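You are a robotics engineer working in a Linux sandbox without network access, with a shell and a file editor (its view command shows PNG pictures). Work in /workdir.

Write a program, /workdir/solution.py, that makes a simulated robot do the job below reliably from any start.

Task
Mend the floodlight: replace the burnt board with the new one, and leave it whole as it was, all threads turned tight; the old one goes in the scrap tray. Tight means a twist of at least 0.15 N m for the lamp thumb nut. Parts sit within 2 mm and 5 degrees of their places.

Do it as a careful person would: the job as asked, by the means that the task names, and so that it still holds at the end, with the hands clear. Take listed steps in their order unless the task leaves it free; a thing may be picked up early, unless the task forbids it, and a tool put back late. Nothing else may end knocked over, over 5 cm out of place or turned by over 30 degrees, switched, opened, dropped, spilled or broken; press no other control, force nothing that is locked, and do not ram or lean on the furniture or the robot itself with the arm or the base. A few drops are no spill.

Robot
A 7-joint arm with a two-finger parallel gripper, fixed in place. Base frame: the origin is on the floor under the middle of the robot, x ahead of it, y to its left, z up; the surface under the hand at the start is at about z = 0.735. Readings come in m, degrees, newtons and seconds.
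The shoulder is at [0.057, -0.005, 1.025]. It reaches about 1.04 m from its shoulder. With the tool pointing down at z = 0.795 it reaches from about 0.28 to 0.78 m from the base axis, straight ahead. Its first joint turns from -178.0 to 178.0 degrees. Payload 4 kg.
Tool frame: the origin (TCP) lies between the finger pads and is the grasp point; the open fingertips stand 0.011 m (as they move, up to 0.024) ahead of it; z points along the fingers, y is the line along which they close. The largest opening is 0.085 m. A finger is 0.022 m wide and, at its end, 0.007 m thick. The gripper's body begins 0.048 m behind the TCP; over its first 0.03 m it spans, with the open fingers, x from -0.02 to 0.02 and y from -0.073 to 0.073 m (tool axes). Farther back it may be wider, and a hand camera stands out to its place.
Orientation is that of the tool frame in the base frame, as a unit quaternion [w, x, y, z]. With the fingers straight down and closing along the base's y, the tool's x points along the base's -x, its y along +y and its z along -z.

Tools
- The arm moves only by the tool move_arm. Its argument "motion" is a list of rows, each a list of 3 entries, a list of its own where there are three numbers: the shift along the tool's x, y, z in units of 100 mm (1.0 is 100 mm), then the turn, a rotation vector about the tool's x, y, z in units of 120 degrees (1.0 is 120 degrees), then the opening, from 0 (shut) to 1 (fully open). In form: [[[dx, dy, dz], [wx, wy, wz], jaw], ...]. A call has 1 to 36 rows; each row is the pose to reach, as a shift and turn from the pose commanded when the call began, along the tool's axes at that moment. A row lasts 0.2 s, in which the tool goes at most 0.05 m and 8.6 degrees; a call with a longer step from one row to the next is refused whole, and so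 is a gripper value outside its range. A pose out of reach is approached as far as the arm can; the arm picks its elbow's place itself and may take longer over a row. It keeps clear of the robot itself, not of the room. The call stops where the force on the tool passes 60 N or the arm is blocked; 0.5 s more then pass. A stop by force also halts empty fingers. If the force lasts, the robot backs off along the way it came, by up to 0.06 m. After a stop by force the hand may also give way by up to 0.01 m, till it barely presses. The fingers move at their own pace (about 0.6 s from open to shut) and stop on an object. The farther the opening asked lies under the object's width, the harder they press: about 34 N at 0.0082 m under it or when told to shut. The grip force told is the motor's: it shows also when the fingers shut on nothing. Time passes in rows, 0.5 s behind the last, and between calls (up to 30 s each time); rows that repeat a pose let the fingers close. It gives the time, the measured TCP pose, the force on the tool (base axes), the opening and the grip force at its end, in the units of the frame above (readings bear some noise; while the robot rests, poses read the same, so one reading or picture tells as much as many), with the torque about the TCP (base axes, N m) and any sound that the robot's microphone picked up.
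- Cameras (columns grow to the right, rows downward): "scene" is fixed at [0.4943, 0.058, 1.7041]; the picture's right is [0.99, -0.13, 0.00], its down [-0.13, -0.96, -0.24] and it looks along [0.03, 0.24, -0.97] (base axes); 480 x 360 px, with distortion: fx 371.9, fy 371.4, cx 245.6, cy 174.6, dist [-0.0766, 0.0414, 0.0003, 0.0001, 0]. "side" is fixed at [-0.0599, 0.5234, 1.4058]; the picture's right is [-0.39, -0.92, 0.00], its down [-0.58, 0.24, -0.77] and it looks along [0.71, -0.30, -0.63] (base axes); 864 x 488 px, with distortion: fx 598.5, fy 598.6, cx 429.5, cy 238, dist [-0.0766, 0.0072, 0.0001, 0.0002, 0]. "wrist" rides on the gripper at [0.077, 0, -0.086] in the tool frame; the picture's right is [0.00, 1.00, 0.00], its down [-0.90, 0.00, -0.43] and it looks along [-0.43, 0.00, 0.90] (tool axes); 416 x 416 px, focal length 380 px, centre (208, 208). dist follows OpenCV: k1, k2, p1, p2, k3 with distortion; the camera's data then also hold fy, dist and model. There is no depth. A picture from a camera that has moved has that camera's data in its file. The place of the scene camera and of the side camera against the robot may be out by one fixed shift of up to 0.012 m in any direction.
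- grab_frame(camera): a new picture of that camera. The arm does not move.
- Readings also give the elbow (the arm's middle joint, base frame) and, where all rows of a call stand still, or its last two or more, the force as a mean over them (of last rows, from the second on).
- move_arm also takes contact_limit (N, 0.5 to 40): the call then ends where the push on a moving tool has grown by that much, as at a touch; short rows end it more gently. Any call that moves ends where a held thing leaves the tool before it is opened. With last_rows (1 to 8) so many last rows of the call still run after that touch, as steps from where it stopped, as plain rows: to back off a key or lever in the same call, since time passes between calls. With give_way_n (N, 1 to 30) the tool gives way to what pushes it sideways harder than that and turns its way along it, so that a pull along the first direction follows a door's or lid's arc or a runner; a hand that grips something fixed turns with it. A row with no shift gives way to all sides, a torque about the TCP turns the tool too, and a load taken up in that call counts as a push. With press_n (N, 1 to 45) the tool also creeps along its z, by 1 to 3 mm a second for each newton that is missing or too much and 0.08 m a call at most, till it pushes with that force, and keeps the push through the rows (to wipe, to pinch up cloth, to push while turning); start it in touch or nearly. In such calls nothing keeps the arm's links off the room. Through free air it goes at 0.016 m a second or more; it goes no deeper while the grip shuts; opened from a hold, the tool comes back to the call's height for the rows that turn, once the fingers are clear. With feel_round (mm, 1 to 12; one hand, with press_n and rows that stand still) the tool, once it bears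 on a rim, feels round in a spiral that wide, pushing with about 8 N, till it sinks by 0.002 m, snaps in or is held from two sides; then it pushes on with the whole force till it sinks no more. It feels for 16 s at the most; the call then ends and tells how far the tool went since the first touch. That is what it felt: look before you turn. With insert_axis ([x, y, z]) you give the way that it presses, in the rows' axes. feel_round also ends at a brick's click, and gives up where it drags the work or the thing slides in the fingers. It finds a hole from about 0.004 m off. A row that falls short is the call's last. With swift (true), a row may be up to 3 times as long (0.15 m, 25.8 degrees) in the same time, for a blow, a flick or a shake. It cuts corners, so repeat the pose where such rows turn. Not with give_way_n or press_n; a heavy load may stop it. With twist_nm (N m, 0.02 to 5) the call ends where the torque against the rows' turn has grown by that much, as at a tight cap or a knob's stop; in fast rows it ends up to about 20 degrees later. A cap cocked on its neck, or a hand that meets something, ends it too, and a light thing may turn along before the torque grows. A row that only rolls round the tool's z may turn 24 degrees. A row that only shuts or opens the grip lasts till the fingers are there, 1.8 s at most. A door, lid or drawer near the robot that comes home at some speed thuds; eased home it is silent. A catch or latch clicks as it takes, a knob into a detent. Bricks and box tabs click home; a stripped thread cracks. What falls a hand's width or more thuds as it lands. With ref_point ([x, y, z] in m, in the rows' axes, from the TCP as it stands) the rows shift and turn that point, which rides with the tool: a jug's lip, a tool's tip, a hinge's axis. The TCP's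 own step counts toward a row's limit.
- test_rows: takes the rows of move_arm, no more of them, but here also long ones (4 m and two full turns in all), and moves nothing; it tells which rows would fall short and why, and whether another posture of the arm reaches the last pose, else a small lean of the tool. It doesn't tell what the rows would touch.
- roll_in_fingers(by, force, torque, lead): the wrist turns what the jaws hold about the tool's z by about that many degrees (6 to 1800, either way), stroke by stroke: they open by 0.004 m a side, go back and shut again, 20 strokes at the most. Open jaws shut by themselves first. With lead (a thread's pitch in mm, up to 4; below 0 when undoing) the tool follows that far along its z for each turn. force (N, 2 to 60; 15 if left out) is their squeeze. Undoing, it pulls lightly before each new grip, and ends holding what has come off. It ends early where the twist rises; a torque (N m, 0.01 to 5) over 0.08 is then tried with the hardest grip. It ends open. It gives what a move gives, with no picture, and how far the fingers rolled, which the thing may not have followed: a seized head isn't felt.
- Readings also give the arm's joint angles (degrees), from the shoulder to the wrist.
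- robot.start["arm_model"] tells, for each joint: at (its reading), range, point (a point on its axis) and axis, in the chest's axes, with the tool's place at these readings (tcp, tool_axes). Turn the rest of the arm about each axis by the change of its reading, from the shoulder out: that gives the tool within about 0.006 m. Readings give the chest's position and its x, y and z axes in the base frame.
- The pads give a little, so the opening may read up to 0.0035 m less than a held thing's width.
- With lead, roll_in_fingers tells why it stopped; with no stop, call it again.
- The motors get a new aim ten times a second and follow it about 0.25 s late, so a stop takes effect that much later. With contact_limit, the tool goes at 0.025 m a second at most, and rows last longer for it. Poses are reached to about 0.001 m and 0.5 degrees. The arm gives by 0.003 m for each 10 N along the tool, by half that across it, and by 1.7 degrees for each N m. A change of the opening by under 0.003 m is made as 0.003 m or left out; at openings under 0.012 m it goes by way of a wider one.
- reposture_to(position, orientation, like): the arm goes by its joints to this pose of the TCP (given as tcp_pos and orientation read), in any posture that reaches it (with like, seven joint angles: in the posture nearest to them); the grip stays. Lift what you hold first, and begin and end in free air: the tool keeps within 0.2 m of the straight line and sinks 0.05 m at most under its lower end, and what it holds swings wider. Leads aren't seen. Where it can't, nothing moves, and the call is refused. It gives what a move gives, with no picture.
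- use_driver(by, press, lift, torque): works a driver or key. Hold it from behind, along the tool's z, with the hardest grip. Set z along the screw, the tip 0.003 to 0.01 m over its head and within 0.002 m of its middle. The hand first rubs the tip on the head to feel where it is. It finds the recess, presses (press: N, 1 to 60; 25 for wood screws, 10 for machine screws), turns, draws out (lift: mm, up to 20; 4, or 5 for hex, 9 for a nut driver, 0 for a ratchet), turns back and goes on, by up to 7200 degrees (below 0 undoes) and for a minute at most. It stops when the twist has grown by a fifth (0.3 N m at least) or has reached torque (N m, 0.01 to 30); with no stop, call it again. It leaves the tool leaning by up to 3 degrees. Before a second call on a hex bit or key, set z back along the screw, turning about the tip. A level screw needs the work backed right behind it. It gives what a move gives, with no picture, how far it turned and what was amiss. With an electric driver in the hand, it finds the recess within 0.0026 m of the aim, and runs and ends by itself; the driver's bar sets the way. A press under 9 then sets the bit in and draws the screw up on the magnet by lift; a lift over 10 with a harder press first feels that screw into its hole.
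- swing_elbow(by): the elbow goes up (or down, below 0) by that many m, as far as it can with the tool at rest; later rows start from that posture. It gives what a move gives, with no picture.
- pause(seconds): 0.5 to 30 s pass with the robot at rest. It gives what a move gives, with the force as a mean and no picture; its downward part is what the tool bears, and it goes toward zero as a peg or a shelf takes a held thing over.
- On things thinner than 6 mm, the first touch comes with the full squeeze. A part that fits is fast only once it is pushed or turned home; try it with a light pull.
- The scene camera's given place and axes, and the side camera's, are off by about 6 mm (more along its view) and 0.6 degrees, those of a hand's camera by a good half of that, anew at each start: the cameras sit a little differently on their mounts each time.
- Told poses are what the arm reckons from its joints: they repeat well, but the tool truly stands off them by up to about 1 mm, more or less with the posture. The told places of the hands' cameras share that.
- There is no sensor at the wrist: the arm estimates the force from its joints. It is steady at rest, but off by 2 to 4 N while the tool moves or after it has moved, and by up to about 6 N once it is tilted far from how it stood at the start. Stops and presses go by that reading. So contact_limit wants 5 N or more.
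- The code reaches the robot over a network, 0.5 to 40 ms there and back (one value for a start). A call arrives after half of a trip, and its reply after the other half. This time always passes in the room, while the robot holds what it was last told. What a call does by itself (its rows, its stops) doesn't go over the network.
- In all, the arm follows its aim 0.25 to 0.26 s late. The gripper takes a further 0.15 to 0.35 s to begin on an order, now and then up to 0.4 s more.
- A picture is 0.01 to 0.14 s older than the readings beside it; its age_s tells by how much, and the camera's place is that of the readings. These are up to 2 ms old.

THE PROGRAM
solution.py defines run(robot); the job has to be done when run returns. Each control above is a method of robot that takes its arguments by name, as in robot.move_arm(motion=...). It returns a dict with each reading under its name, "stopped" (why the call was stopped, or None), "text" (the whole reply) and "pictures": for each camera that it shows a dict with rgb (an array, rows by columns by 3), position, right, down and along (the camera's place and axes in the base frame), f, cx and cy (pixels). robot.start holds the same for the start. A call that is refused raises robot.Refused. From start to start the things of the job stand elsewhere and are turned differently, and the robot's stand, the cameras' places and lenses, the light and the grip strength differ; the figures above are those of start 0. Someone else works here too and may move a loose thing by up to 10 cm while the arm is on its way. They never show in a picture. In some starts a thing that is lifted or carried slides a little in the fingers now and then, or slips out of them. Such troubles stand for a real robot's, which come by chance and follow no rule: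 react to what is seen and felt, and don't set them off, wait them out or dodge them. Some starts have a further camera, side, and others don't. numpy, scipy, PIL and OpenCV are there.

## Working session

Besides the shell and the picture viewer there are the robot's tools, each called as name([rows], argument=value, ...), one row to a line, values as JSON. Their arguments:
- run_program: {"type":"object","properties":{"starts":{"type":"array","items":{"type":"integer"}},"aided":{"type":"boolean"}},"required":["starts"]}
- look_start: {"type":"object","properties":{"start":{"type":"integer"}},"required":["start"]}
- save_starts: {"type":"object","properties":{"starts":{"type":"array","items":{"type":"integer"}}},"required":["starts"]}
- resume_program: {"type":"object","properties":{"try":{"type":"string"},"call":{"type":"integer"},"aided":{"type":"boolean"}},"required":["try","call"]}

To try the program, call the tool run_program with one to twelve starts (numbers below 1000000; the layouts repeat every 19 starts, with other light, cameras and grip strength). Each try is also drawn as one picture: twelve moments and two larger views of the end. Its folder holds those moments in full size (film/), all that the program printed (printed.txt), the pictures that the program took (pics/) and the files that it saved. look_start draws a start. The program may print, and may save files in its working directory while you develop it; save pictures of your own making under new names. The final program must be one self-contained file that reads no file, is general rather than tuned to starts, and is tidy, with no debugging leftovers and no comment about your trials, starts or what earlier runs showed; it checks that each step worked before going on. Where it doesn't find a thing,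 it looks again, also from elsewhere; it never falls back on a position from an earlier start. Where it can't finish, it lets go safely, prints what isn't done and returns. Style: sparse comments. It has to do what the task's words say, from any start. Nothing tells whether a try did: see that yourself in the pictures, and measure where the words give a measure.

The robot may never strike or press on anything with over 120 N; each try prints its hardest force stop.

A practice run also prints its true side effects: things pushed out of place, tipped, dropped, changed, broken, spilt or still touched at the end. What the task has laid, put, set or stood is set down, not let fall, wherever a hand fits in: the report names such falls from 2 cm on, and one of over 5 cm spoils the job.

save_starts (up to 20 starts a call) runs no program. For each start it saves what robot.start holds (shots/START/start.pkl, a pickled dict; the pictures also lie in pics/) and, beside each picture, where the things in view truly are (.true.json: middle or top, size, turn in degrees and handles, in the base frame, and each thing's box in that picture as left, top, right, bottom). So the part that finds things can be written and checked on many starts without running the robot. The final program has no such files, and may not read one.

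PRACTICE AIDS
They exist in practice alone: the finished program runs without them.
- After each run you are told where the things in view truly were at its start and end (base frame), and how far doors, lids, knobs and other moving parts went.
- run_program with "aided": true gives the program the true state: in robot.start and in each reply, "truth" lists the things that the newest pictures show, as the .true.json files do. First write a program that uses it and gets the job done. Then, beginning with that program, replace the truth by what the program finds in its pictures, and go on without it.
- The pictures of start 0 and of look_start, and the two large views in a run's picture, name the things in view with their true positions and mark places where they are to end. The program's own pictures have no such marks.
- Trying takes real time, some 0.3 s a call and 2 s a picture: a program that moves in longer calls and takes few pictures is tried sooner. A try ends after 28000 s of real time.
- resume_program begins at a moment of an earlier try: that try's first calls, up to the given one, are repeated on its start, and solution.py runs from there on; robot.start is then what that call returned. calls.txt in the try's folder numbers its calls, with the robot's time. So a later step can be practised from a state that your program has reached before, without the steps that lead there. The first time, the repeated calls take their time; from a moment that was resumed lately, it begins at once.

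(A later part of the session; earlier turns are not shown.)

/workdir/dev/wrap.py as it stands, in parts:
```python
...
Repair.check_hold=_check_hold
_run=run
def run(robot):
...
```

```bash
cd /workdir && sed -i 's/^_run=run$/_run=run\nimport builtins as _b/' dev/wrap.py && cut -c1-200 runs/008_start1/printed.txt | sed -n 1,215p
```

```text
      detect floodlight 3.3s [855.1 314.8 817.5] y127.3 t0.0 e0.57 c0.14 v1.00 | [587.6 289.9 813.8] y133.2 t0.0 e0.67 c0.07 v1.00
      detect floodlight 1.0s [575.5 299.1 809.7] y135.2 t0.0 e0.95 c1.00 v1.00 | [582.2 289.4 813.1] y140.1 t0.0 e0.39 c0.38 v1.00
      detect floodlight 4.7s [573.2 304.8 813.2] y135.5 t0.0 e0.99 c0.88 v1.00 | [577.8 299.8 815.9] y135.6 t0.0 e0.72 c0.38 v1.00
1 survey>find_lamp>go t11.1 [ 539.5  337.7 1072.2] F [0.6, 0.3, 1.0] w85.3/0 j 39 41 11 42 -7 97 104  
2 PIC survey>find_lamp
      detect floodlight 0.6s [577.2 298.4 812.6] y135.4 t0.0 e0.95 c1.00 v1.00 | [566.  309.5 812.5] y135.3 t0.0 e0.58 c0.58 v1.00
3 survey>measure_lamp>go t13.1 [548.7 269.3 984.7] F [0.0, 0.4, 2.1] w85.3/0 j 34 36 10 65 -6 78 111  
4 PIC survey>measure_lamp
5 survey>measure_lamp>go t16.2 [577.3 298.2 984.6] F [0.3, 1.0, 1.4] w85.3/0 j 42 44 30 55 -21 85 27  
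6 PIC survey>measure_lamp
7 survey>measure_lamp>go t19.4 [549.5 269.7 984.4] F [0.2, 1.2, 0.8] w85.3/0 j 53 43 52 67 -33 84 -51  
8 PIC survey>measure_lamp
9 survey>measure_lamp>go t20.9 [577.6 298.  869.6] F [-0.4, 0.9, 1.7] w85.3/0 j 51 53 48 68 -39 74 -50  
10 PIC survey>measure_lamp
11 survey>measure_lamp>go t24.0 [577.6 298.1 870.1] F [0.0, -0.4, -1.4] w85.3/0 j 43 49 28 67 -23 68 30  
12 PIC survey>measure_lamp
13 survey>measure_lamp>go t27.1 [577.6 298.5 870.3] F [0.0, 0.7, 1.2] w85.3/0 j 32 47 6 67 -4 65 108  
14 PIC survey>measure_lamp
      calibrate [-1.98  1.25 -1.38] [-0.22 -0.45  0.38] [575.6 293.7 815. ] y134.9 t0.0 res 0.19
15 survey>measure_lamp>go t29.8 [575.7 293.6 859.6] F [0.3, 0.4, 1.5] w40.3/0 j 33 47 7 68 -6 63 109  
16 survey>measure_lamp>feel_to t33.7 [576.  293.7 837.4] F [0.9, 0.4, 2.3] w40.3/0 j 33 49 7 70 -6 61 109 | stopped in row 16: CONTACT 
17 survey>measure_lamp>feel_to t35.6 [576.1 293.9 837.4] F [0.8, 0.7, 1.9] w40.3/0 j 33 49 7 70 -5 61 109 | stopped in row 7: CONTACT 
18 survey>measure_lamp>go t36.5 [575.4 293.7 869.9] F [0.4, 1.2, 1.3] w40.3/0 j 33 46 6 68 -5 65 108  
      calibrate [-1.98  1.2  -1.27] [-0.22 -0.45  0.38] [575.6 293.7 814.9] y134.9 t0.0 res 0.19
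      detect scrap tray 0.6s [641.1 116.1 758.9] y27.7 t0.0 e0.99 c1.00 v0.96 | [623.9 107.  758.9] y27.8 t0.0 e0.70 c0.82 v0.85
      fit new board [576.3 289.7 829.6] y134.3 t7.1 e0.44 c0.00 v1.00
      detect new board 8.1s [554.5 312.3 784.7] y135.1 t12.9 e0.43 c0.08 v1.00 | [573.1 313.6 728.8] y136.3 t18.7 e0.51 c0.00 v1.00
      fit new board [577.5 294.  821.6] y132.2 t8.1 e0.41 c0.00 v1.00
      detect new board 8.3s [589.5 309.9 821.3] y135.0 t4.7 e0.43 c0.50 v1.00 | [554.5 279.3 739.5] y135.4 t17.0 e0.45 c0.00 v1.00
      fit new board [570.8 294.7 830.3] y135.3 t6.6 e0.43 c0.00 v1.00
      detect new board 8.3s [563.2 279.5 757.1] y134.0 t1.2 e0.30 c0.73 v1.00 | [553.4 300.7 819. ] y135.0 t2.1 e0.62 c0.17 v1.00
19 look_at>travel>go t64.3 [573.3 308.8 984.9] F [0.1, 0.2, 0.7] w85.3/0 j 37 42 14 54 -9 83 74  
20 PIC survey>looks_around>look_at
      fit new board [575.5 298.7 829.3] y134.0 t7.0 e0.40 c0.00 v1.00
      detect new board 6.0s [570.8 317.8 825.1] y133.1 t8.7 e0.50 c0.17 v1.00 | [594.9 273.6 782.6] y135.0 t2.0 e0.41 c0.17 v1.00
21 look_at>travel>go t73.5 [590.8 296.1 984.9] F [0.1, 1.5, 0.8] w85.3/0 j 42 46 34 52 -24 87 -6  
22 PIC survey>looks_around>look_at
      fit new board [577.5 295.8 823.6] y136.5 t8.3 e0.48 c0.00 v1.00
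      detect new board 5.1s [589.8 300.9 777.4] y134.7 t4.9 e0.42 c0.77 v1.00 | [549.1 282.9 728.1] y133.4 t14.2 e0.51 c0.00 v1.00
23 look_at>travel>go t81.7 [578.3 278.4 984.8] F [-0.2, 0.2, 1.8] w85.3/0 j 49 47 52 58 -35 88 -87  
24 PIC survey>looks_around>look_at
      fit new board [575.6 288.4 830.8] y133.1 t8.5 e0.46 c0.00 v1.00
      detect new board 5.3s [522.9 526.2 743.7] y147.5 t0.8 e0.97 c1.00 v1.00 | [523.3 524.1 745.9] y147.2 t0.4 e0.97 c1.00 v1.00
25 look_at>travel>go t93.5 [505.2 471.7 984.4] F [0.2, 0.2, 0.8] w85.3/0 j 48 52 5 35 -4 92 102  
26 PIC survey>look_at
      fit new board [527.9 525.2 731.5] y146.9 t14.1 e0.49 c0.33 v1.00
      detect new board 3.4s [523.7 519.5 750.5] y146.9 t0.1 e1.00 c1.00 v1.00 | [523.7 519.4 750.7] y147.0 t0.3 e1.00 c1.00 v1.00
      fit parts rest [588.6 620.4 746.7] y-122.7 t0.1 e0.10 c0.00 v0.28
      fit parts rest [581.5 609.1 746.7] y-122.9 t0.1 e0.29 c0.00 v0.36
      fit parts rest [568.7 589.  746.8] y-123.0 t0.1 e0.33 c0.36 v0.43
      fit parts rest [563.2 580.4 746.8] y-123.0 t0.1 e0.37 c0.33 v0.46
done: find the things
27 over_stud>travel>go t102.3 [540.7 328.8 869.3] F [1.0, 0.3, 1.5] w34.6/0 j 49 47 31 71 -24 66 16  
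28 unscrew>over_stud>raise_elbow t103.3 [540.7 329.2 869.6] F [0.6, -0.3, 0.9] w34.6/0 j 46 46 25 71 -20 65 13  {'out of reach, approached as far as the arm can': 'row 1'}
29 unscrew>over_stud t106.1 [540.2 329.  870.6] F [-0.2, 0.3, -0.1] w34.6/0 j 62 56 61 72 -48 77 -112  
30 PIC unscrew>nut_rise
      fit thumb nut [540.3 329.2 828.8] y134.9 t0.0 e0.96 c1.00 v1.00
      fit thumb nut [540.3 329.2 828.7] y134.9 t0.0 e0.96 c1.00 v1.00
      fit thumb nut [540.3 329.2 828.8] y134.9 t0.0 e0.95 c1.00 v1.00
31 unscrew>feel_to t108.6 [540.1 329.1 840.4] F [0.8, 0.4, 2.0] w34.6/0 j 62 58 60 74 -50 74 -111  
32 unscrew>stroke t114.5 [540.8 329.1 841.4] F [1.3, 0.3, -13.2] w24.5/28 j 7 63 -64 71 56 77 109  
33 unscrew>swing_back t120.3 [539.8 329.3 841.9] F [0.0, 0.7, 1.2] w33.8/0 j 60 56 55 74 -46 72 -113  
34 unscrew>stroke t126.2 [540.8 328.8 842.6] F [1.7, 3.1, -11.8] w24.5/28 j 6 65 -69 71 60 79 107  
35 unscrew>swing_back t131.9 [540.3 329.3 842.5] F [-0.4, 0.6, 1.4] w33.8/0 j 63 60 64 74 -53 76 -109  
36 unscrew>stroke t137.7 [540.8 328.8 842.9] F [0.5, 1.5, -11.6] w24.1/28 j 7 63 -64 70 55 77 109  
37 unscrew>swing_back t143.1 [540.5 329.2 843.1] F [0.1, 1.3, 1.7] w33.8/0 j 60 56 55 74 -46 72 -113  
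38 unscrew>stroke t149.0 [540.9 329.  843.7] F [-0.5, 1.4, -13.7] w24.5/27 j 6 65 -69 71 60 80 108  
39 unscrew>swing_back t154.8 [540.6 329.  842.9] F [1.1, 2.3, 1.7] w34.6/0 j 63 61 65 73 -54 78 -109  
40 unscrew>stroke t160.6 [540.9 329.  844. ] F [0.9, 0.4, -11.6] w23.8/28 j 9 59 -55 71 48 73 113  
41 unscrew>swing_back t166.5 [540.2 328.4 844.3] F [1.2, 0.1, 0.3] w33.5/0 j 62 58 61 74 -50 75 -111  
42 unscrew>stroke t172.4 [540.4 329.1 844.9] F [0.5, 2.4, -11.8] w24.5/28 j 8 61 -61 71 52 75 111  
43 unscrew>swing_back t178.0 [540.4 329.7 845. ] F [-0.7, 0.7, 2.4] w33.8/0 j 60 56 55 74 -46 72 -113  
44 unscrew>stroke t183.9 [540.7 329.  845.9] F [1.0, 2.5, -12.0] w24.1/28 j 7 63 -65 70 56 78 109  
45 unscrew>swing_back t189.5 [540.5 329.7 846. ] F [0.4, -0.3, 1.5] w33.8/0 j 63 61 66 74 -55 78 -109  
46 unscrew>stroke t195.3 [540.3 328.5 851.6] F [0.8, 0.1, 0.4] w24.1/28 j 10 57 -52 70 45 72 115  
47 unscrew>go t196.2 [540.2 328.5 870.6] F [0.6, 0.9, 0.2] w24.1/28 j 10 56 -53 69 44 74 116  
48 park>travel>go t198.5 [373.3 258.4 870.4] F [0.5, 0.2, 2.3] w24.1/28 j 7 34 -47 108 32 51 64  
49 PIC park>_check_hold>check_hold
      fit thumb nut [373.9 257.9 858. ] y134.8 t0.2 e1.00 c1.00 v0.69
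      HOLD [-0.72  0.05 12.42] [ 0.  0. -0.]
50 set_down>travel>go t199.9 [372.9 259.2 796.1] F [0.7, 0.0, 1.5] w24.1/28 j 12 41 -39 112 40 40 57  
51 park>set_down>feel_to t203.6 [373.  259.4 760.1] F [-0.4, -0.5, 2.0] w24.1/28 j 15 45 -35 113 45 35 53 | stopped in row 14: CONTACT 
52 park>set_down>feel_to t205.2 [373.1 259.4 760.1] F [-0.3, -0.7, 2.0] w24.1/27 j 15 45 -35 113 45 35 53 | stopped in row 5: CONTACT 
53 set_down>release>grip t206.2 [373.1 259.4 760.1] F [-0.2, -0.7, 1.7] w33.8/0 j 15 45 -35 113 45 35 53  
54 set_down>release>go t207.6 [372.8 259.3 869.9] F [0.8, 0.6, 0.4] w33.8/0 j 7 34 -47 108 32 51 64  
55 PIC 
      fit thumb nut [372.5 260.  750.9] y134.9 t1.4 e1.00 c1.00 v1.00
      fit thumb nut [372.9 259.6 748.9] y134.9 t0.0 e1.00 c1.00 v1.00
done: take off a thumb nut
56 over_stud>travel>go t211.2 [611.2 258.2 869.5] F [-1.1, 0.9, 0.9] w33.8/0 j 18 50 -14 62 11 68 -7  
57 unscrew>over_stud>raise_elbow t212.4 [610.9 258.1 869.7] F [-0.8, 1.1, 1.3] w33.8/0 j 24 49 -1 63 0 67 0  {'out of reach, approached as far as the arm can': 'row 1'}
58 unscrew>over_stud t215.1 [611.2 258.8 870.3] F [-0.8, -0.1, 0.8] w33.8/0 j 49 58 60 65 -49 80 -115  
59 PIC unscrew>nut_rise
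      fit thumb nut [610.9 258.3 829.6] y134.9 t0.0 e0.94 c1.00 v1.00
      fit thumb nut [610.9 258.3 829.5] y134.9 t0.0 e0.94 c1.00 v1.00
      fit thumb nut [610.9 258.3 829.6] y134.9 t0.0 e0.94 c1.00 v1.00
60 unscrew>feel_to t217.6 [611.2 258.2 841.4] F [-0.6, 1.8, 2.7] w33.8/0 j 49 60 58 66 -49 77 -114  
61 unscrew>stroke t223.6 [611.4 258.4 842.5] F [0.7, 1.8, -11.1] w24.1/28 j 2 64 -60 63 53 78 114  
62 unscrew>swing_back t229.3 [610.8 258.7 841.8] F [-0.1, 1.9, 1.3] w33.8/0 j 51 63 64 67 -54 79 -112  
63 unscrew>stroke t235.2 [611.  258.2 843.8] F [0.4, 3.5, -10.7] w24.5/28 j 3 62 -55 63 48 75 116  
64 unscrew>swing_back t241.1 [611.  258.2 843. ] F [0.8, 0.2, 1.4] w34.6/0 j 48 59 55 67 -47 75 -116  
65 unscrew>stroke t247.0 [611.3 258.2 843.7] F [0.3, 1.8, -12.2] w24.1/28 j 1 64 -60 63 52 77 114  
66 unscrew>swing_back t252.8 [611.4 257.9 843.2] F [-0.5, 0.3, 1.0] w33.8/0 j 51 62 64 66 -54 80 -112  
67 unscrew>stroke t259.2 [611.7 258.3 844.4] F [1.8, 1.9, -10.9] w24.5/28 j 4 60 -51 63 45 74 118  
68 unscrew>swing_back t265.0 [611.3 258.4 844.3] F [-0.3, 1.5, 1.8] w33.8/0 j 48 58 54 66 -45 75 -116  
69 unscrew>stroke t271.0 [611.4 258.2 845.3] F [0.7, 1.3, -11.9] w24.5/28 j 0 65 -64 63 57 80 112  
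70 unscrew>swing_back t276.7 [610.7 258.5 845.2] F [-0.3, 0.3, 1.4] w33.8/0 j 50 60 59 67 -50 77 -114  
71 unscrew>stroke t282.8 [611.4 258.3 845.9] F [0.4, 1.2, -11.8] w24.1/28 j 2 62 -56 63 49 76 116  
72 unscrew>swing_back t288.5 [610.9 258.3 846.4] F [1.2, 0.3, -0.2] w33.8/0 j 51 63 67 67 -56 81 -111  
73 unscrew>stroke t294.4 [611.3 258.3 846.9] F [0.5, 1.2, -14.1] w24.5/28 j 2 63 -59 63 52 77 114  
74 unscrew>swing_back t300.1 [610.8 258.7 847. ] F [0.6, -0.4, 0.7] w34.6/0 j 52 63 66 67 -56 81 -112  
75 unscrew>stroke t306.2 [611.2 258.3 853.3] F [0.3, 0.2, 1.4] w24.1/27 j 2 63 -59 63 51 78 114  
76 unscrew>go t307.1 [610.6 258.2 870. ] F [-0.3, 0.9, 0.7] w24.1/28 j 2 61 -60 62 51 80 115  
77 park>travel>go t309.0 [612.3 389.4 869.6] F [0.0, -1.1, 1.3] w24.1/28 j 22 67 -50 38 45 86 83  
78 PIC park>_check_hold>check_hold
      fit thumb nut [612.7 389.5 857.4] y135.9 t0.1 e1.00 c1.00 v0.69
      HOLD [-0.31  0.03 12.4 ] [ 0.  0. -1.]
79 set_down>travel>go t310.4 [612.8 389.6 796.3] F [-0.4, 0.7, 1.0] w24.1/28 j 21 71 -50 43 48 79 80  
80 park>set_down>feel_to t314.3 [612.6 389.8 760.6] F [0.1, 1.1, 2.9] w24.1/28 j 21 74 -49 44 48 75 79 | stopped in row 15: CONTACT 
81 park>set_down>feel_to t316.2 [612.9 390.1 760.6] F [0.3, 1.1, 3.2] w24.1/28 j 21 74 -49 44 48 75 79 | stopped in row 6: CONTACT 
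82 set_down>release>grip t317.3 [612.8 390.2 760.5] F [0.3, 1.3, 2.8] w33.8/0 j 21 74 -49 44 48 75 79  
83 set_down>release>go t318.6 [612.  389.8 870.4] F [0.3, 0.5, 0.7] w33.8/0 j 22 67 -50 37 44 86 83  
84 PIC 
      fit thumb nut [611.9 390.9 751.2] y134.9 t1.1 e1.00 c1.00 v1.00
      fit thumb nut [612.5 390.3 748.9] y134.9 t0.0 e1.00 c1.00 v1.00
done: take off a thumb nut
85 pick_up>travel>go t320.0 [575.3 293.7 869.9] F [1.0, 2.0, 0.4] w64.1/0 j 7 57 -53 66 44 75 78  
86 pick_up>travel>go t320.9 [575.7 293.4 847.4] F [-0.2, 0.8, 2.8] w64.1/0 j 7 59 -52 68 45 73 77  
87 PIC pick_up
      fit front frame [575.8 293.8 815. ] y134.9 t0.2 e0.95 c1.00 v1.00
      fit front frame [575.9 293.7 814.9] y134.9 t0.0 e0.95 c1.00 v1.00
88 pick_up>go t321.9 [575.8 293.5 847.8] F [-0.3, 0.8, 2.8] w64.1/0 j 7 59 -52 68 45 73 77  
89 pick_up>feel_to t324.0 [575.7 294.2 828. ] F [0.4, 1.5, 3.2] w64.1/0 j 7 60 -51 69 46 71 76  
90 PIC pick_up
      fit front frame [575.8 293.8 815.2] y134.9 t0.3 e0.92 c1.00 v1.00
91 pick_up>grip t326.0 [575.8 294.2 828.1] F [0.4, 1.7, 2.9] w56.2/28 j 7 60 -51 69 46 71 76  
92 pick_up>lift>feel_to t328.3 [575.5 293.5 870.2] F [0.1, 0.4, -1.2] w56.2/27 j 7 57 -52 66 44 75 78  
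93 park>travel>go t330.1 [479.1 225.9 869.3] F [0.9, 1.3, -0.1] w56.2/27 j -4 46 -56 94 43 63 69  
94 PIC park>_check_hold>check_hold
      fit front frame [479.2 225.7 856.4] y134.8 t0.1 e0.95 c1.00 v0.91
      HOLD [-0.11  0.03 13.34] [0.1 0.1 0.1]
95 set_down>travel>go t331.6 [478.8 226.3 791.1] F [0.6, 0.2, 1.6] w56.2/28 j -1 53 -51 98 51 54 64  
96 park>set_down>feel_to t335.2 [479.3 226.2 756.2] F [-0.2, 1.2, 2.8] w56.2/28 j 0 56 -48 99 54 50 62 | stopped in row 14: CONTACT 
97 park>set_down>feel_to t336.9 [479.3 226.3 756.2] F [-0.2, 1.1, 2.8] w56.2/28 j 0 56 -48 99 53 50 62 | stopped in row 6: CONTACT 
98 set_down>release>grip t338.3 [479.4 226.3 756.3] F [0.0, 1.3, 2.3] w64.1/0 j 0 56 -48 99 53 50 62  
99 set_down>release>go t339.6 [479.5 226.3 869.7] F [1.2, 1.0, 1.6] w64.1/0 j -4 46 -56 94 43 63 70  
100 PIC 
      fit front frame [479.5 225.9 742.5] y134.8 t0.2 e0.98 c1.00 v1.00
      fit front frame [479.4 226.  742.9] y134.8 t0.0 e0.96 c1.00 v1.00
done: take off the front frame
101 pick_up>travel>go t341.1 [575.8 293.6 870.2] F [0.9, 0.8, 2.0] w58.3/0 j 7 57 -53 66 44 75 78  
102 pick_up>travel>go t342.0 [575.7 294.1 841.4] F [0.1, 1.2, 1.5] w58.0/0 j 7 59 -52 68 45 72 77  
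103 PIC pick_up
      fit cover pane [575.3 294.  809.6] y134.9 t2.0 e0.78 c1.00 v1.00
      fit cover pane [576.3 293.2 806.9] y134.9 t0.0 e0.68 c1.00 v1.00
104 pick_up>go t342.9 [575.7 294.  841.6] F [0.1, 1.2, 1.5] w58.0/0 j 7 59 -52 68 45 72 77  
105 pick_up>feel_to t345.0 [575.8 293.6 823.4] F [0.9, 0.7, 2.8] w58.0/0 j 7 60 -51 69 46 70 76  
106 PIC pick_up
      fit cover pane [576.2 293.2 808.4] y134.8 t1.4 e0.86 c1.00 v1.00
107 pick_up>grip t346.6 [575.7 293.7 823.4] F [1.0, 0.6, 2.8] w50.0/28 j 7 60 -51 69 46 70 76  
108 pick_up>lift>feel_to t349.2 [575.8 293.3 869.7] F [0.5, 0.4, -0.2] w50.0/28 j 7 57 -52 66 43 75 78  
109 park>travel>go t351.3 [441.3 394.9 869.9] F [0.4, 1.1, 2.1] w50.0/27 j 19 53 -54 78 45 70 68  
110 PIC park>_check_hold>check_hold
      fit cover pane [441.4 394.7 853.5] y147.0 t1.4 e0.75 c1.00 v0.84
      HOLD [ 0.12 -0.02 16.42] [-0.1  0.   0.1]
111 set_down>travel>go t352.7 [442.4 394.2 804.9] F [0.6, 2.9, 0.8] w50.0/28 j 19 58 -52 81 49 64 66  
112 park>set_down>feel_to t356.4 [442.7 394.6 769.5] F [0.0, 1.2, 2.9] w50.0/28 j 20 61 -50 82 51 60 65 | stopped in row 14: CONTACT 
113 park>set_down>feel_to t358.3 [442.7 394.7 769.5] F [-0.1, 0.9, 2.8] w50.0/28 j 20 61 -50 82 50 60 65 | stopped in row 7: CONTACT 
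114 set_down>release>grip t359.4 [442.7 394.8 769.4] F [0.0, 1.3, 2.1] w58.3/0 j 20 61 -50 82 50 60 65  
115 set_down>release>go t360.8 [442.7 394.  869.6] F [-0.3, 0.8, 1.1] w58.3/0 j 19 53 -54 77 44 70 70  
116 PIC 
      fit cover pane [442.5 394.8 751.6] y146.9 t0.9 e0.96 c0.84 v1.00
      fit cover pane [442.4 394.9 752.9] y146.9 t0.0 e0.93 c0.91 v1.00
done: take off the cover pane
117 pick_up>travel>go t362.5 [575.6 293.2 869.5] F [-0.7, 0.0, 1.7] w62.3/0 j 7 57 -52 66 43 75 78  
118 pick_up>travel>go t363.4 [575.3 293.7 834.4] F [-0.8, 1.1, 1.1] w62.3/0 j 7 59 -50 68 45 71 77  
119 PIC pick_up
      fit reflector block [575.9 293.8 801.4] y134.9 t0.3 e0.82 c1.00 v1.00
      fit reflector block [576.  293.7 800.9] y134.9 t0.0 e0.81 c1.00 v1.00
120 pick_up>go t364.4 [575.3 293.7 834.4] F [-0.7, 1.0, 1.1] w62.3/0 j 7 59 -50 68 45 71 77  
121 pick_up>feel_to t366.8 [575.4 293.9 807.1] F [0.5, 1.2, 1.7] w62.3/0 j 7 61 -49 70 46 68 76  
122 PIC pick_up
      fit reflector block [575.9 293.7 801.4] y134.8 t0.1 e0.86 c1.00 v0.82
123 pick_up>grip t368.4 [575.4 293.9 807.1] F [0.3, 1.0, 1.4] w54.0/28 j 7 61 -49 70 46 68 76  
124 pick_up>lift>feel_to t371.7 [575.8 293.8 869.7] F [0.4, 1.0, -0.1] w54.0/28 j 7 57 -52 66 43 75 78  
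125 park>travel>go t374.0 [401.9 333.7 869.8] F [0.9, 0.6, 0.5] w54.0/28 j 11 47 -57 93 43 64 66  
126 PIC park>_check_hold>check_hold
      fit reflector block [402.  333.7 863.9] y147.1 t0.4 e0.90 c0.95 v0.78
      HOLD [-0.19  0.05  5.84] [ 0.1  0.2 -0. ]
127 set_down>travel>go t375.3 [402.3 333.7 805.4] F [0.8, 1.2, 0.1] w54.0/28 j 14 52 -52 97 49 56 61  
128 park>set_down>feel_to t378.9 [402.5 333.4 770.9] F [1.4, 0.9, 2.8] w54.0/28 j 15 55 -49 98 52 52 59 | stopped in row 13: CONTACT 
129 park>set_down>feel_to t380.6 [402.6 333.5 770.8] F [1.4, 1.0, 2.5] w54.0/28 j 15 55 -49 98 52 52 60 | stopped in row 6: CONTACT 
130 set_down>release>grip t381.7 [402.5 333.5 770.8] F [1.3, 0.9, 2.2] w62.3/0 j 15 55 -49 98 52 52 60  
131 set_down>release>go t383.0 [402.1 333.  869.6] F [0.7, 1.1, 1.4] w62.3/0 j 11 46 -56 94 42 63 66  
132 PIC 
      fit reflector block [402.5 333.3 765.3] y147.0 t0.7 e0.96 c1.00 v1.00
      fit reflector block [402.6 333.2 764.9] y147.1 t0.0 e0.95 c1.00 v1.00
done: take off the reflector block
133 pick_up>travel>go t384.8 [575.6 293.3 869.7] F [-0.2, 1.1, 2.0] w56.5/0 j 7 56 -50 66 42 74 79  
134 pick_up>travel>go t385.9 [575.3 293.2 817.6] F [-0.3, -0.8, 2.7] w56.5/0 j 7 60 -50 69 45 68 76  
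135 PIC pick_up
      fit spacer plate [575.2 293.2 782.5] y134.9 t0.5 e0.90 c1.00 v1.00
      fit spacer plate [575.2 293.3 782.9] y134.9 t0.0 e0.89 c1.00 v1.00
136 pick_up>go t386.8 [575.3 293.2 817.9] F [-0.2, -0.7, 2.6] w56.5/0 j 7 60 -50 69 45 68 76  
137 pick_up>feel_to t388.9 [575.6 293.4 799.1] F [0.3, -0.2, 2.7] w56.5/0 j 7 62 -49 70 46 67 76  
138 PIC pick_up
      fit spacer plate [575.2 293.8 783.3] y134.9 t0.2 e0.87 c1.00 v1.00
139 pick_up>grip t390.6 [575.6 293.4 799.1] F [0.3, -0.2, 2.7] w47.9/28 j 7 61 -49 70 46 66 76  
140 pick_up>lift>feel_to t394.1 [575.6 293.5 870. ] F [0.5, 0.1, 0.9] w47.9/28 j 7 56 -51 66 42 74 79  
141 park>travel>go t396.4 [482.6 456.  869.9] F [0.3, 0.9, 1.4] w47.9/28 j 27 60 -51 58 43 78 76  
142 PIC park>_check_hold>check_hold
      fit spacer plate [482.8 456.3 853.7] y146.9 t0.1 e0.90 c1.00 v0.88
      HOLD [ 0.04  0.01 16.35] [ 0.2 -0.2 -0.1]
143 set_down>travel>go t397.8 [481.9 455.6 804.7] F [0.4, 1.0, 0.9] w47.9/28 j 27 64 -50 62 47 71 73  
144 park>set_down>feel_to t401.4 [482.6 455.9 769.9] F [-1.3, 0.1, 2.7] w47.9/28 j 27 67 -48 63 48 68 73 | stopped in row 14: CONTACT 
```

View /workdir/runs/008_start1/film.png

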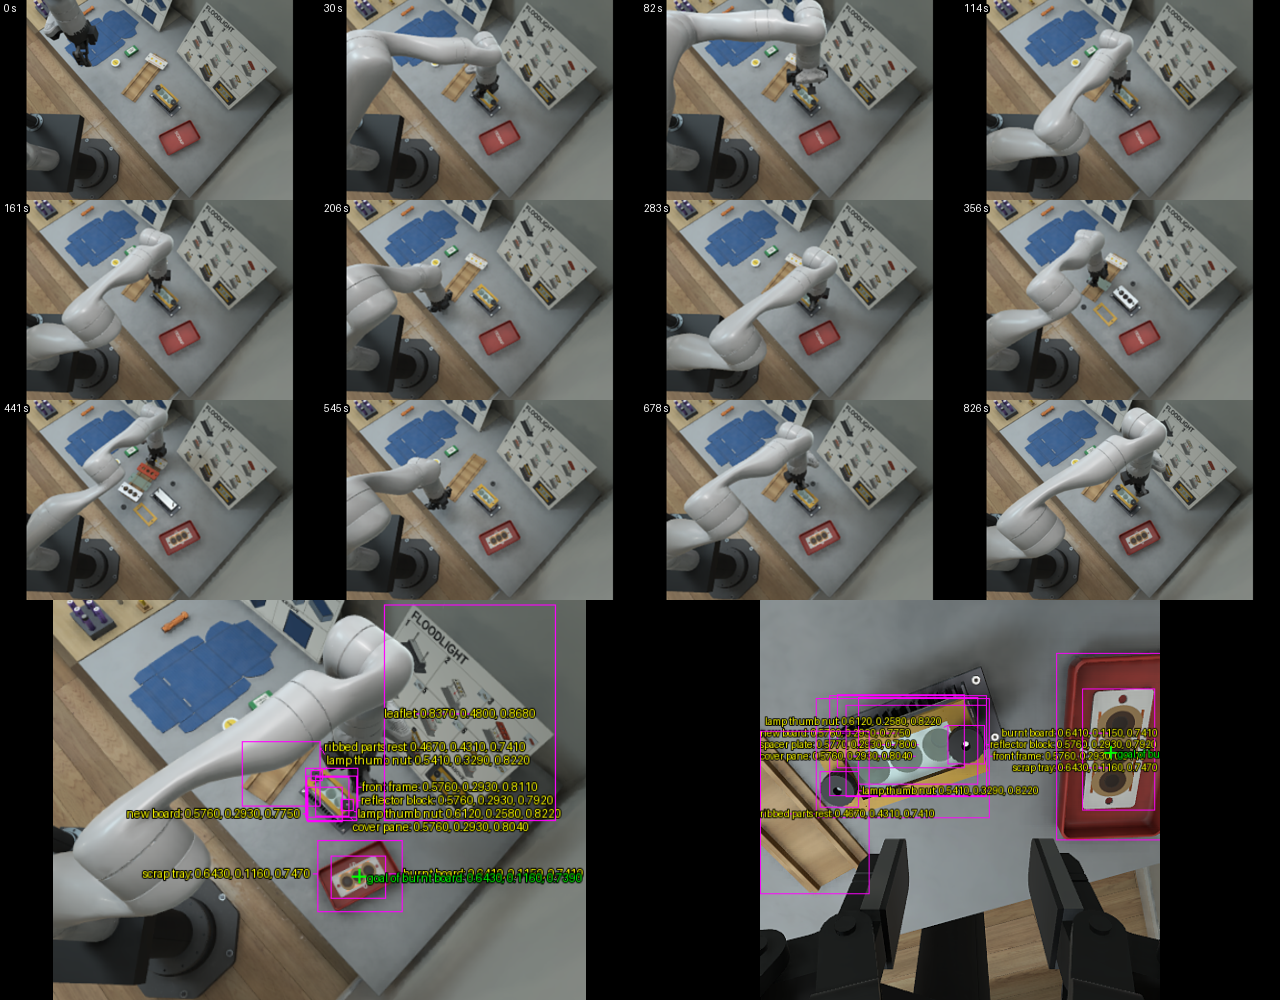

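```bash
cd /workdir && cut -c1-190 runs/008_start1/printed.txt | sed -n 216,520p | sed 's/ j [-0-9 ]*//' | grep -v "pick_up>go\|travel>go\|PIC\|release" | awk '{k=$1" "$2" "$3} k==p && $1=="fit" {next} {p=k; print}'
```

```text
145 park>set_down>feel_to t403.1 [482.9 456.2 769.8] F [-2.0, 0.4, 8.1] w47.9/27
      fit spacer plate [482.7 456.4 753.5] y146.9 t0.6 e1.00 c1.00 v1.00
done: take off the spacer plate
      fit burnt board [575.8 293.9 776.6] y134.8 t0.5 e0.80 c1.00 v1.00
153 pick_up>feel_to t412.2 [575.7 293.5 790.5] F [-0.4, -0.3, 1.5] w60.5/0
      fit burnt board [575.7 293.9 776.5] y134.9 t0.3 e0.77 c1.00 v1.00
155 pick_up>grip t413.8 [575.7 293.5 790.4] F [-0.3, -0.2, 1.4] w51.8/28
156 pick_up>lift>feel_to t417.8 [575.3 293.7 869.8] F [0.1, 0.4, 0.9] w51.8/28
      fit burnt board [640.5 116.  855.5] y27.6 t0.4 e0.76 c1.00 v0.89
      HOLD [ 0.2   0.04 13.93] [0.7 0.2 0.1]
      fit scrap tray [641.  115.7 758.9] y27.5 t0.0 e0.70 c1.00 v0.34
160 scrap>set_down>feel_to t426.5 [641.3 115.8 759.8] F [0.8, 1.2, 3.0] w51.8/28| stopped in row 15: CONTACT 
161 scrap>set_down>feel_to t428.2 [641.  115.8 759.8] F [0.6, 0.5, 3.0] w51.8/28| stopped in row 6: CONTACT 
      fit burnt board [640.4 114.9 743.1] y27.9 t0.7 e0.96 c1.00 v1.00
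done: lay the burnt board in the scrap tray
      fit new board [524.1 519.9 750.4] y147.0 t0.3 e0.95 c1.00 v1.00
169 pick_up>feel_to t439.1 [524.6 519.4 764.5] F [-0.3, 0.4, 1.3] w60.1/0
      fit new board [524.1 519.9 750.5] y147.0 t0.4 e0.95 c1.00 v1.00
171 pick_up>grip t440.9 [524.2 519.3 764. ] F [0.3, 0.5, 1.2] w51.8/28
172 pick_up>lift>go t442.6 [524.4 519.3 869.9] F [0.9, -0.1, -0.2] w51.8/28
      fit new board [575.8 293.6 856.6] y134.6 t0.2 e0.90 c1.00 v0.90
      HOLD [ 0.55  0.02 13.83] [ 0.4  0.1 -0.2]
      fit floodlight's foot [575.6 293.8 814.9] y134.9 t0.0 e1.00 c0.00 v1.00
175 stack>go t446.5 [576.3 292.5 844.4] F [0.3, 1.6, 2.3] w51.8/28
176 stack>feel_to t449.4 [575.5 292.8 832.3] F [0.7, 1.6, 1.6] w51.8/28
      fit new board [575.5 293.3 818.5] y134.7 t0.3 e0.94 c1.00 v0.90
      HOLD [ 0.56 -0.   13.79] [ 0.1  0.  -0.2]
178 stack>feel_to t453.1 [575.8 293.5 789.9] F [0.7, 0.8, 7.9] w51.8/28
      fit new board [574.9 294.3 776.9] y134.6 t0.4 e0.91 c1.00 v1.00
done: put on the new board
      fit spacer plate [482.5 456.3 753.6] y146.9 t0.4 e0.96 c1.00 v1.00
186 pick_up>feel_to t462.5 [482.4 456.  769.8] F [1.0, -0.3, 2.4] w56.2/0
      fit spacer plate [482.8 456.3 753.8] y146.9 t0.2 e0.93 c1.00 v1.00
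188 pick_up>grip t464.2 [482.3 456.  769.8] F [1.0, -0.3, 2.4] w47.9/28
189 pick_up>lift>go t465.7 [482.7 456.2 869.7] F [0.7, 0.0, 0.8] w47.9/28
      fit spacer plate [576.2 293.2 854.1] y134.9 t0.1 e0.85 c1.00 v0.88
      HOLD [-0.17  0.02 16.11] [ 0.3 -0.2  0.1]
      fit floodlight's foot [575.8 293.7 814.9] y134.9 t0.0 e1.00 c0.00 v1.00
192 stack>go t468.9 [575.8 293.1 850.6] F [1.1, 0.6, 0.6] w47.9/28
193 stack>feel_to t471.9 [576.  293.6 839.1] F [1.0, 0.5, 1.1] w47.9/28
      fit spacer plate [576.4 293.3 823. ] y134.9 t0.1 e0.86 c1.00 v0.88
      HOLD [-0.17  0.02 16.15] [ 0.3 -0.1  0.1]
195 stack>feel_to t475.8 [576.2 293.2 798.8] F [-0.2, -0.1, 2.8] w47.9/28| stopped in row 12: CONTACT 
196 stack>feel_to t477.1 [576.5 293.5 798.7] F [-0.6, -0.6, 7.1] w47.9/28
      fit spacer plate [575.4 294.3 784.8] y134.8 t0.5 e0.93 c1.00 v1.00
done: put on the spacer plate
      fit reflector block [402.5 333.4 764.8] y147.0 t0.2 e0.88 c1.00 v1.00
204 pick_up>feel_to t486.4 [402.5 333.3 770.8] F [-0.3, 0.7, 2.1] w62.3/0
      fit reflector block [402.5 333.3 765. ] y147.0 t0.1 e0.84 c1.00 v0.82
206 pick_up>grip t488.1 [402.5 333.4 771. ] F [-0.3, 0.7, 2.1] w54.0/28
207 pick_up>lift>go t489.6 [403.2 332.7 870.1] F [0.1, 2.0, -1.4] w54.0/28
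      fit reflector block [575.7 293.1 863.3] y134.9 t0.3 e0.87 c1.00 v0.78
      HOLD [-0.14  0.03  6.01] [ 0.1 -0.1  0. ]
      fit floodlight's foot [575.5 293.7 814.9] y134.9 t0.0 e1.00 c0.00 v1.00
210 stack>go t493.0 [576.  292.8 851.5] F [0.9, 0.0, 0.4] w54.0/28
211 stack>feel_to t495.9 [576.3 293.3 839.8] F [0.3, 0.1, 1.6] w54.0/28
      fit reflector block [576.4 293.4 833.9] y134.9 t0.1 e0.87 c1.00 v0.78
      HOLD [-0.13  0.03  5.98] [ 0.2 -0.1  0. ]
213 stack>feel_to t499.2 [575.9 293.4 807.1] F [0.1, 0.5, 7.1] w54.0/28
      fit reflector block [575.6 293.4 801.6] y134.9 t0.5 e0.88 c1.00 v1.00
done: put on the reflector block
      fit cover pane [442.8 395.1 752.9] y147.0 t0.4 e0.89 c0.91 v1.00
221 pick_up>feel_to t507.9 [443.1 394.2 769.8] F [0.4, 1.1, 1.2] w58.3/0
      fit cover pane [442.9 394.9 753. ] y147.0 t0.3 e0.90 c1.00 v1.00
223 pick_up>grip t509.5 [443.  394.1 769.8] F [0.5, 1.2, 1.2] w50.0/28
224 pick_up>lift>go t511.2 [443.4 394.6 870.4] F [-0.1, 1.1, 0.0] w50.0/27
      fit cover pane [577.1 292.8 851.9] y134.2 t1.2 e0.77 c0.93 v0.85
      HOLD [ 0.17  0.35 18.41] [ 0.4 -1.1  0.4]
      fit floodlight's foot [575.5 293.8 814.9] y134.9 t0.0 e1.00 c0.00 v1.00
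227 stack>go t514.3 [575.9 292.8 852.2] F [-0.8, 1.2, 1.3] w50.0/27
228 stack>feel_to t517.2 [576.  292.4 840.5] F [-0.5, 1.0, 2.4] w50.0/28
      fit cover pane [576.2 293.2 822.5] y134.8 t0.2 e0.81 c0.98 v0.85
      HOLD [ 0.11  0.46 18.52] [ 0.4 -1.2  0.3]
230 stack>feel_to t519.8 [576.3 292.6 825. ] F [-0.3, 0.8, 4.8] w50.0/28
      fit cover pane [576.3 293.4 808.9] y135.2 t1.9 e0.90 c1.00 v1.00
done: put on the cover pane
      fit front frame [479.5 226.2 742.9] y134.8 t0.2 e0.91 c1.00 v1.00
238 pick_up>feel_to t528.1 [480.3 225.7 756.4] F [0.9, 0.1, 0.9] w64.4/0
      fit front frame [479.6 226.3 743. ] y134.8 t0.0 e0.96 c1.00 v1.00
240 pick_up>grip t529.8 [480.3 225.7 756.4] F [0.9, 0.3, 1.0] w56.2/28
241 pick_up>lift>go t531.5 [479.6 225.8 870. ] F [0.1, 0.2, -0.1] w56.2/27
      fit front frame [575.9 292.9 855.8] y134.7 t0.1 e0.93 c1.00 v0.91
      HOLD [ 0.8  -0.01 13.47] [-0.  -0.2 -0. ]
      fit floodlight's foot [575.6 293.7 814.9] y134.9 t0.0 e1.00 c0.00 v1.00
244 stack>go t534.1 [577.  292.1 849.1] F [0.1, 0.9, 0.1] w56.2/28
245 stack>feel_to t537.0 [576.8 292.7 837.3] F [0.1, 2.2, 2.5] w56.2/28
      fit front frame [576.3 293.3 824.3] y134.7 t0.0 e0.91 c1.00 v0.91
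      HOLD [ 0.8  -0.01 13.47] [-0.1 -0.2 -0. ]
247 stack>feel_to t539.4 [576.9 293.1 828.6] F [-0.8, 0.5, 8.0] w56.2/28
      fit front frame [575.9 293.5 815.3] y134.8 t0.1 e0.95 c1.00 v1.00
done: put on the front frame
      fit thumb nut [372.7 259.8 749.5] y134.9 t1.5 e1.00 c1.00 v1.00
255 pick_up>feel_to t548.8 [373.  259.5 760.4] F [-0.4, 1.3, 2.2] w33.8/0
      fit thumb nut [373.4 259.4 748.8] y134.9 t0.1 e0.91 c1.00 v1.00
257 pick_up>grip t550.1 [372.9 259.5 760.4] F [-0.4, 1.3, 2.2] w24.1/28
258 pick_up>lift>go t551.8 [373.  259.3 870.4] F [0.8, 0.5, 1.2] w24.1/27
260 start_thread>over_stud>raise_elbow t556.1 [540.4 328.6 869.7] F [0.2, 1.5, 1.8] w24.1/28{'out of reach, approached as far as the arm can': 'row 1'}
261 screw_on>start_thread>over_stud t558.9 [541.2 328.5 870.2] F [0.9, 1.3, 1.2] w24.1/28
      fit thumb nut [541.5 329.  858.5] y174.8 t0.3 e1.00 c1.00 v0.69
      HOLD [-0.12  0.05 11.61] [-0.1 -0.1  3.2]
      fit floodlight's foot [575.4 293.8 814.9] y134.9 t0.0 e0.93 c0.67 v0.91
263 screw_on>start_thread>go t559.8 [540.  329.  853.6] F [1.4, 0.3, 1.8] w24.1/28
264 screw_on>start_thread>feel_to t562.6 [540.3 328.9 846.6] F [0.5, 0.6, 2.5] w24.1/28| stopped in row 11: CONTACT 
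265 screw_on>start_thread>feel_to t564.5 [540.3 328.9 846.6] F [0.3, 0.5, 2.5] w24.1/28| stopped in row 6: CONTACT 
266 screw_on>start_thread>stroke t569.9 [540.6 328.4 845.5] F [3.4, 0.3, -5.2] w23.8/28
267 screw_on>swing_back t575.7 [541.  328.9 845.4] F [0.6, 1.4, 1.9] w33.5/0
      fit thumb nut [540.4 329.2 834.6] y133.9 t0.0 e0.92 c1.00 v1.00
269 screw_on>stroke t581.3 [540.9 328.9 844.8] F [-0.8, 1.7, 1.5] w24.5/10
270 screw_on>swing_back t586.8 [541.  328.6 845.8] F [0.8, 0.6, 0.4] w33.5/0
      fit thumb nut [540.3 329.2 833.3] y134.9 t0.0 e0.92 c1.00 v1.00
272 screw_on>stroke t592.2 [540.4 328.2 844.5] F [0.9, -1.0, 0.2] w23.8/7
273 screw_on>swing_back t597.9 [541.  328.6 844.3] F [0.4, 0.4, 0.1] w34.6/0
      fit thumb nut [540.3 329.2 832.5] y134.9 t0.0 e0.95 c1.00 v1.00
275 screw_on>stroke t603.4 [540.8 329.  843.3] F [2.2, -0.2, 0.6] w24.5/8
276 screw_on>swing_back t608.9 [541.  328.4 843.4] F [0.6, 0.1, -0.6] w33.8/0
      fit thumb nut [540.3 329.1 831.7] y134.9 t0.0 e0.96 c1.00 v0.99
278 screw_on>stroke t614.2 [540.6 328.4 842.3] F [2.4, -1.4, 0.6] w23.8/7
279 screw_on>swing_back t619.8 [540.7 328.9 843.5] F [0.3, 1.8, 2.5] w34.6/0
      fit thumb nut [540.4 329.2 831.2] y134.9 t0.0 e0.96 c1.00 v1.00
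281 screw_on>stroke t625.3 [540.8 328.6 841.8] F [0.3, -0.6, 0.5] w24.5/8
282 screw_on>swing_back t631.0 [540.6 328.4 842.3] F [0.0, 0.9, 0.7] w33.8/0
      fit thumb nut [540.4 329.1 830.4] y134.9 t0.0 e0.91 c1.00 v1.00
284 screw_on>stroke t637.2 [540.8 328.5 841.3] F [1.2, 0.8, 1.1] w23.8/7
285 screw_on>swing_back t643.1 [541.2 329.1 842.9] F [-0.3, 0.8, 0.3] w34.6/0
      fit thumb nut [540.4 329.2 829.6] y134.9 t0.0 e0.96 c1.00 v1.00
287 screw_on>stroke t648.6 [541.1 329.5 841. ] F [0.9, 0.2, 1.2] w24.5/10
288 screw_on>swing_back t655.1 [539.9 329.1 840.1] F [1.3, 1.3, 1.2] w33.5/0
      fit thumb nut [540.4 329.2 828.8] y134.9 t0.0 e0.94 c1.00 v1.00
290 screw_on>stroke t660.6 [540.9 329.4 840.7] F [0.7, 0.2, 3.0] w24.5/10
291 screw_on>swing_back t663.9 [540.6 328.7 841.2] F [0.0, 1.2, 1.5] w33.5/0
292 screw_on>tighten t676.5 [540.7 328.9 840.1] F [0.3, 0.1, 0.8] w36.7/0| the twist at the wrist rose to the torque asked for {'fingers rolled': 17.0, 'strokes': 2
      fit thumb nut [540.4 329.1 828.9] y134.9 t0.0 e0.85 c1.00 v1.00
294 screw_on>go t677.9 [540.8 329.3 869.8] F [-0.2, 1.7, 0.2] w33.5/0
      fit thumb nut [540.8 329.2 829.7] y134.9 t1.7 e0.97 c1.00 v1.00
done: screw a thumb nut tight
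      fit thumb nut [612.4 390.7 749.8] y134.9 t1.6 e0.97 c1.00 v1.00
300 pick_up>feel_to t686.0 [612.7 390.9 760.4] F [-0.2, 0.0, 1.4] w33.5/0
      fit thumb nut [613.1 390.  748.7] y134.9 t0.2 e0.90 c1.00 v1.00
302 pick_up>grip t687.2 [612.6 390.7 761.3] F [0.0, 0.3, 0.3] w24.1/28
303 pick_up>lift>go t688.9 [612.7 390.9 869.8] F [-0.6, 0.6, 1.0] w24.1/28
305 start_thread>over_stud>raise_elbow t694.5 [611.3 258.3 870.1] F [1.4, 1.2, 0.8] w24.1/28{'out of reach, approached as far as the arm can': 'row 1'}
306 screw_on>start_thread>over_stud t697.1 [612.6 258.1 870.8] F [-0.3, 1.3, 0.1] w24.1/28
      fit thumb nut [613.2 258.2 858.3] y165.6 t0.0 e1.00 c1.00 v0.69
      HOLD [-0.44  0.05 12.61] [-0.   0.2  3.7]
      fit floodlight's foot [575.6 293.7 814.9] y134.9 t0.0 e1.00 c0.00 v0.46
308 screw_on>start_thread>go t698.0 [610.9 258.7 854.4] F [0.6, 0.3, 2.2] w24.1/28
309 screw_on>start_thread>feel_to t701.1 [610.8 258.3 847.5] F [0.4, 0.1, 2.2] w24.1/28| stopped in row 11: CONTACT 
310 screw_on>start_thread>feel_to t703.1 [610.8 258.3 847.5] F [0.7, 0.4, 2.8] w24.1/28| stopped in row 6: CONTACT 
311 screw_on>start_thread>stroke t708.5 [611.1 257.5 846.6] F [2.9, 0.5, -5.4] w23.8/28
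312 screw_on>swing_back t714.2 [611.5 258.5 845.9] F [0.7, 0.5, -0.1] w33.8/0
      fit thumb nut [610.9 258.3 834.4] y132.2 t0.0 e0.94 c1.00 v1.00
314 screw_on>stroke t720.9 [611.4 258.  844.6] F [0.3, -0.8, 0.7] w24.5/10
315 screw_on>swing_back t726.8 [611.9 257.9 846.2] F [0.4, 1.5, 1.0] w33.5/0
      fit thumb nut [610.9 258.3 833.7] y133.1 t0.0 e0.97 c1.00 v1.00
317 screw_on>stroke t732.4 [611.6 258.5 844.9] F [-1.7, -1.1, 1.8] w23.8/7
318 screw_on>swing_back t738.9 [611.7 258.2 845.4] F [0.6, 1.2, 1.7] w34.6/0
      fit thumb nut [610.9 258.4 833.3] y131.6 t0.0 e0.91 c1.00 v1.00
320 screw_on>stroke t745.3 [611.6 258.5 843.6] F [-0.6, -1.0, 0.8] w24.5/10
321 screw_on>swing_back t751.4 [612.1 257.7 844.7] F [0.1, 1.9, 1.6] w33.5/0
      fit thumb nut [610.9 258.4 831.9] y134.7 t0.0 e0.95 c1.00 v1.00
323 screw_on>stroke t757.8 [611.4 258.2 844.4] F [0.1, 1.2, 2.4] w23.8/7
324 screw_on>swing_back t763.5 [611.7 257.8 843.5] F [0.2, 0.3, 0.6] w34.6/0
      fit thumb nut [610.9 258.4 831.2] y132.9 t0.0 e0.95 c1.00 v1.00
```

```bash
cd /workdir && for s in 3 17; do grep -n -A14 "scrap>travel" runs/008_start$s/printed.txt | cut -c1-170 | head -12; done; grep -h "^ *fit\|detect" runs/008_start3/printed.txt | head -24 | cut -c1-170
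```

```text
220:151 scrap>travel>go t372.1 [667.5 217.4 869.3] F [0.4, -0.4, -1.7] w52.1/28 j 5 60 -40 51 35 78 29  
221-152 PIC scrap>_check_hold>check_hold
222-      fit burnt board [667.2 217.1 855.2] y66.3 t0.5 e0.78 c1.00 v0.90
223-      HOLD [-0.48  0.67 13.82] [-0.1  0.3  0.2]
224-      fit scrap tray [667.5 217.5 758.5] y66.3 t0.0 e1.00 c1.00 v0.11
225-153 look_at>travel>go t373.9 [667.8 254.9 984.3] F [1.0, 1.0, -0.4] w52.1/28 j 14 59 -44 28 37 98 56  
226-154 PIC find_tray>looks_around>look_at
227-      detect scrap tray 0.6s 
228-155 look_at>travel>go t377.7 [698.8 215.3 983.7] F [0.2, 0.6, -0.1] w52.1/28 j 14 62 -31 17 28 102 -23  
229-156 PIC find_tray>looks_around>look_at
230-      detect scrap tray 0.6s 
231-157 look_at>travel>go t381.4 [667.2 181.  984.2] F [0.8, 0.4, -1.1] w52.1/28 j 8 51 -25 41 19 90 -115  
220:152 scrap>travel>go t399.3 [690.4 319.6 869.2] F [0.2, -0.3, 0.1] w52.2/35 j 22 70 -29 20 27 91 139  
221-153 PIC scrap>_check_hold>check_hold
222-      fit burnt board [690.1 320.2 855.7] y171.7 t0.6 e0.75 c1.00 v0.89
223-      HOLD [ 0.67  0.66 13.62] [0.1 0.5 0.2]
224-      fit scrap tray [689.5 320.5 758.7] y171.8 t0.0 e1.00 c1.00 v0.11
225-154 look_at>travel>go t402.1 [646.3 334.2 984.3] F [0.1, 0.4, -1.2] w52.2/35 j 26 61 -21 18 19 101 63  
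226-155 PIC find_tray>looks_around>look_at
227-      detect scrap tray 0.5s [689.4 322.7 758.7] y171.7 t0.0 e1.00 c1.00 v0.49 | [716.8 288.4 758.7] y69.7 t0.0 e0.43 c1.00 v0.39
228-156 look_at>travel>go t405.8 [667.  295.3 984.2] F [0.9, 0.3, -0.3] w52.2/35 j 24 61 -12 17 11 101 -20  
229-157 PIC find_tray>looks_around>look_at
230-      detect scrap tray 0.6s [770.7 312.3 758.7] y176.8 t0.0 e0.63 c1.00 v0.21 | [683.3 317.5 758.7] y176.1 t0.0 e0.57 c1.00 v0.21
231-158 look_at>travel>go t409.6 [675.1 275.7 983.8] F [1.4, 1.1, -0.5] w52.2/35 j 22 60 -7 18 6 100 -108  
      detect floodlight 2.9s [536.7 338.1 814.7] y134.3 t0.0 e0.97 c0.71 v1.00 | [831.3 318.1 813.4] y134.5 t0.0 e0.49 c0.50 v1.00
      detect floodlight 0.6s [357.  266.8 814.5] y145.3 t0.0 e0.23 c0.00 v0.97 | [326.  601.2 812.5] y26.8 t0.0 e0.21 c0.00 v1.00
      detect floodlight 5.2s [524.9 330.2 812.2] y134.5 t0.0 e0.86 c0.75 v1.00 | [771.  309.  815.7] y146.8 t0.0 e0.57 c0.50 v1.00
      detect floodlight 0.6s [537.  330.9 815.8] y135.2 t0.0 e0.97 c1.00 v1.00 | [548.2 319.9 816.1] y135.1 t0.0 e0.69 c0.25 v1.00
      detect scrap tray 0.8s [667.3 217.6 758.5] y66.4 t0.0 e0.99 c1.00 v0.86 | [659.3 199.3 758.5] y66.3 t0.0 e0.61 c0.80 v0.98
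      fit new board [540.7 325.5 829.7] y133.4 t7.5 e0.45 c0.00 v1.00
      detect new board 7.5s [451.1 478.5 749. ] y126.3 t0.8 e0.98 c1.00 v1.00 | [451.3 478.1 749.6] y126.3 t0.8 e0.98 c1.00 v1.00
      fit new board [451.7 477.2 750.3] y126.4 t0.2 e1.00 c1.00 v1.00
      fit parts rest [549.4 546.8 746.1] y-145.0 t0.2 e0.18 c0.00 v0.42
      fit parts rest [537.9 539.5 746.1] y-144.1 t0.2 e0.29 c0.00 v0.52
      fit parts rest [518.5 525.4 746.2] y-144.1 t0.2 e0.36 c0.26 v0.58
      fit parts rest [510.9 519.8 746.2] y-144.0 t0.2 e0.34 c0.24 v0.60
      fit thumb nut [504.7 365.1 827.2] y138.3 t0.0 e0.90 c1.00 v1.00
      fit thumb nut [504.7 365.1 827.1] y131.8 t0.0 e0.91 c1.00 v1.00
      fit thumb nut [504.7 365.1 827.2] y137.5 t0.0 e0.91 c1.00 v1.00
      fit thumb nut [533.6 203.1 857.6] y138.9 t0.1 e0.95 c1.00 v0.71
      fit thumb nut [530.7 205.9 752. ] y135.1 t1.0 e1.00 c1.00 v1.00
      detect thumb nut 0.1s [530.4 206.2 753.1] y-0.0 t0.4 e1.00 c1.00 v1.00 | [530.6 205.9 752.1] y0.0 t0.9 e0.99 c1.00 v1.00
      fit thumb nut [531.4 205.  748.5] y135.0 t0.0 e0.95 c1.00 v1.00
      fit thumb nut [575.5 294.5 826.9] y134.9 t0.0 e0.54 c1.00 v1.00
      fit thumb nut [575.6 294.5 826.8] y134.2 t0.0 e0.55 c1.00 v1.00
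      fit thumb nut [575.5 294.5 826.9] y135.1 t0.0 e0.55 c1.00 v1.00
      fit thumb nut [340.5 288.6 857.8] y139.1 t0.2 e1.00 c1.00 v0.68
      fit thumb nut [339.3 289.9 751.5] y135.1 t1.3 e1.00 c1.00 v1.00
```

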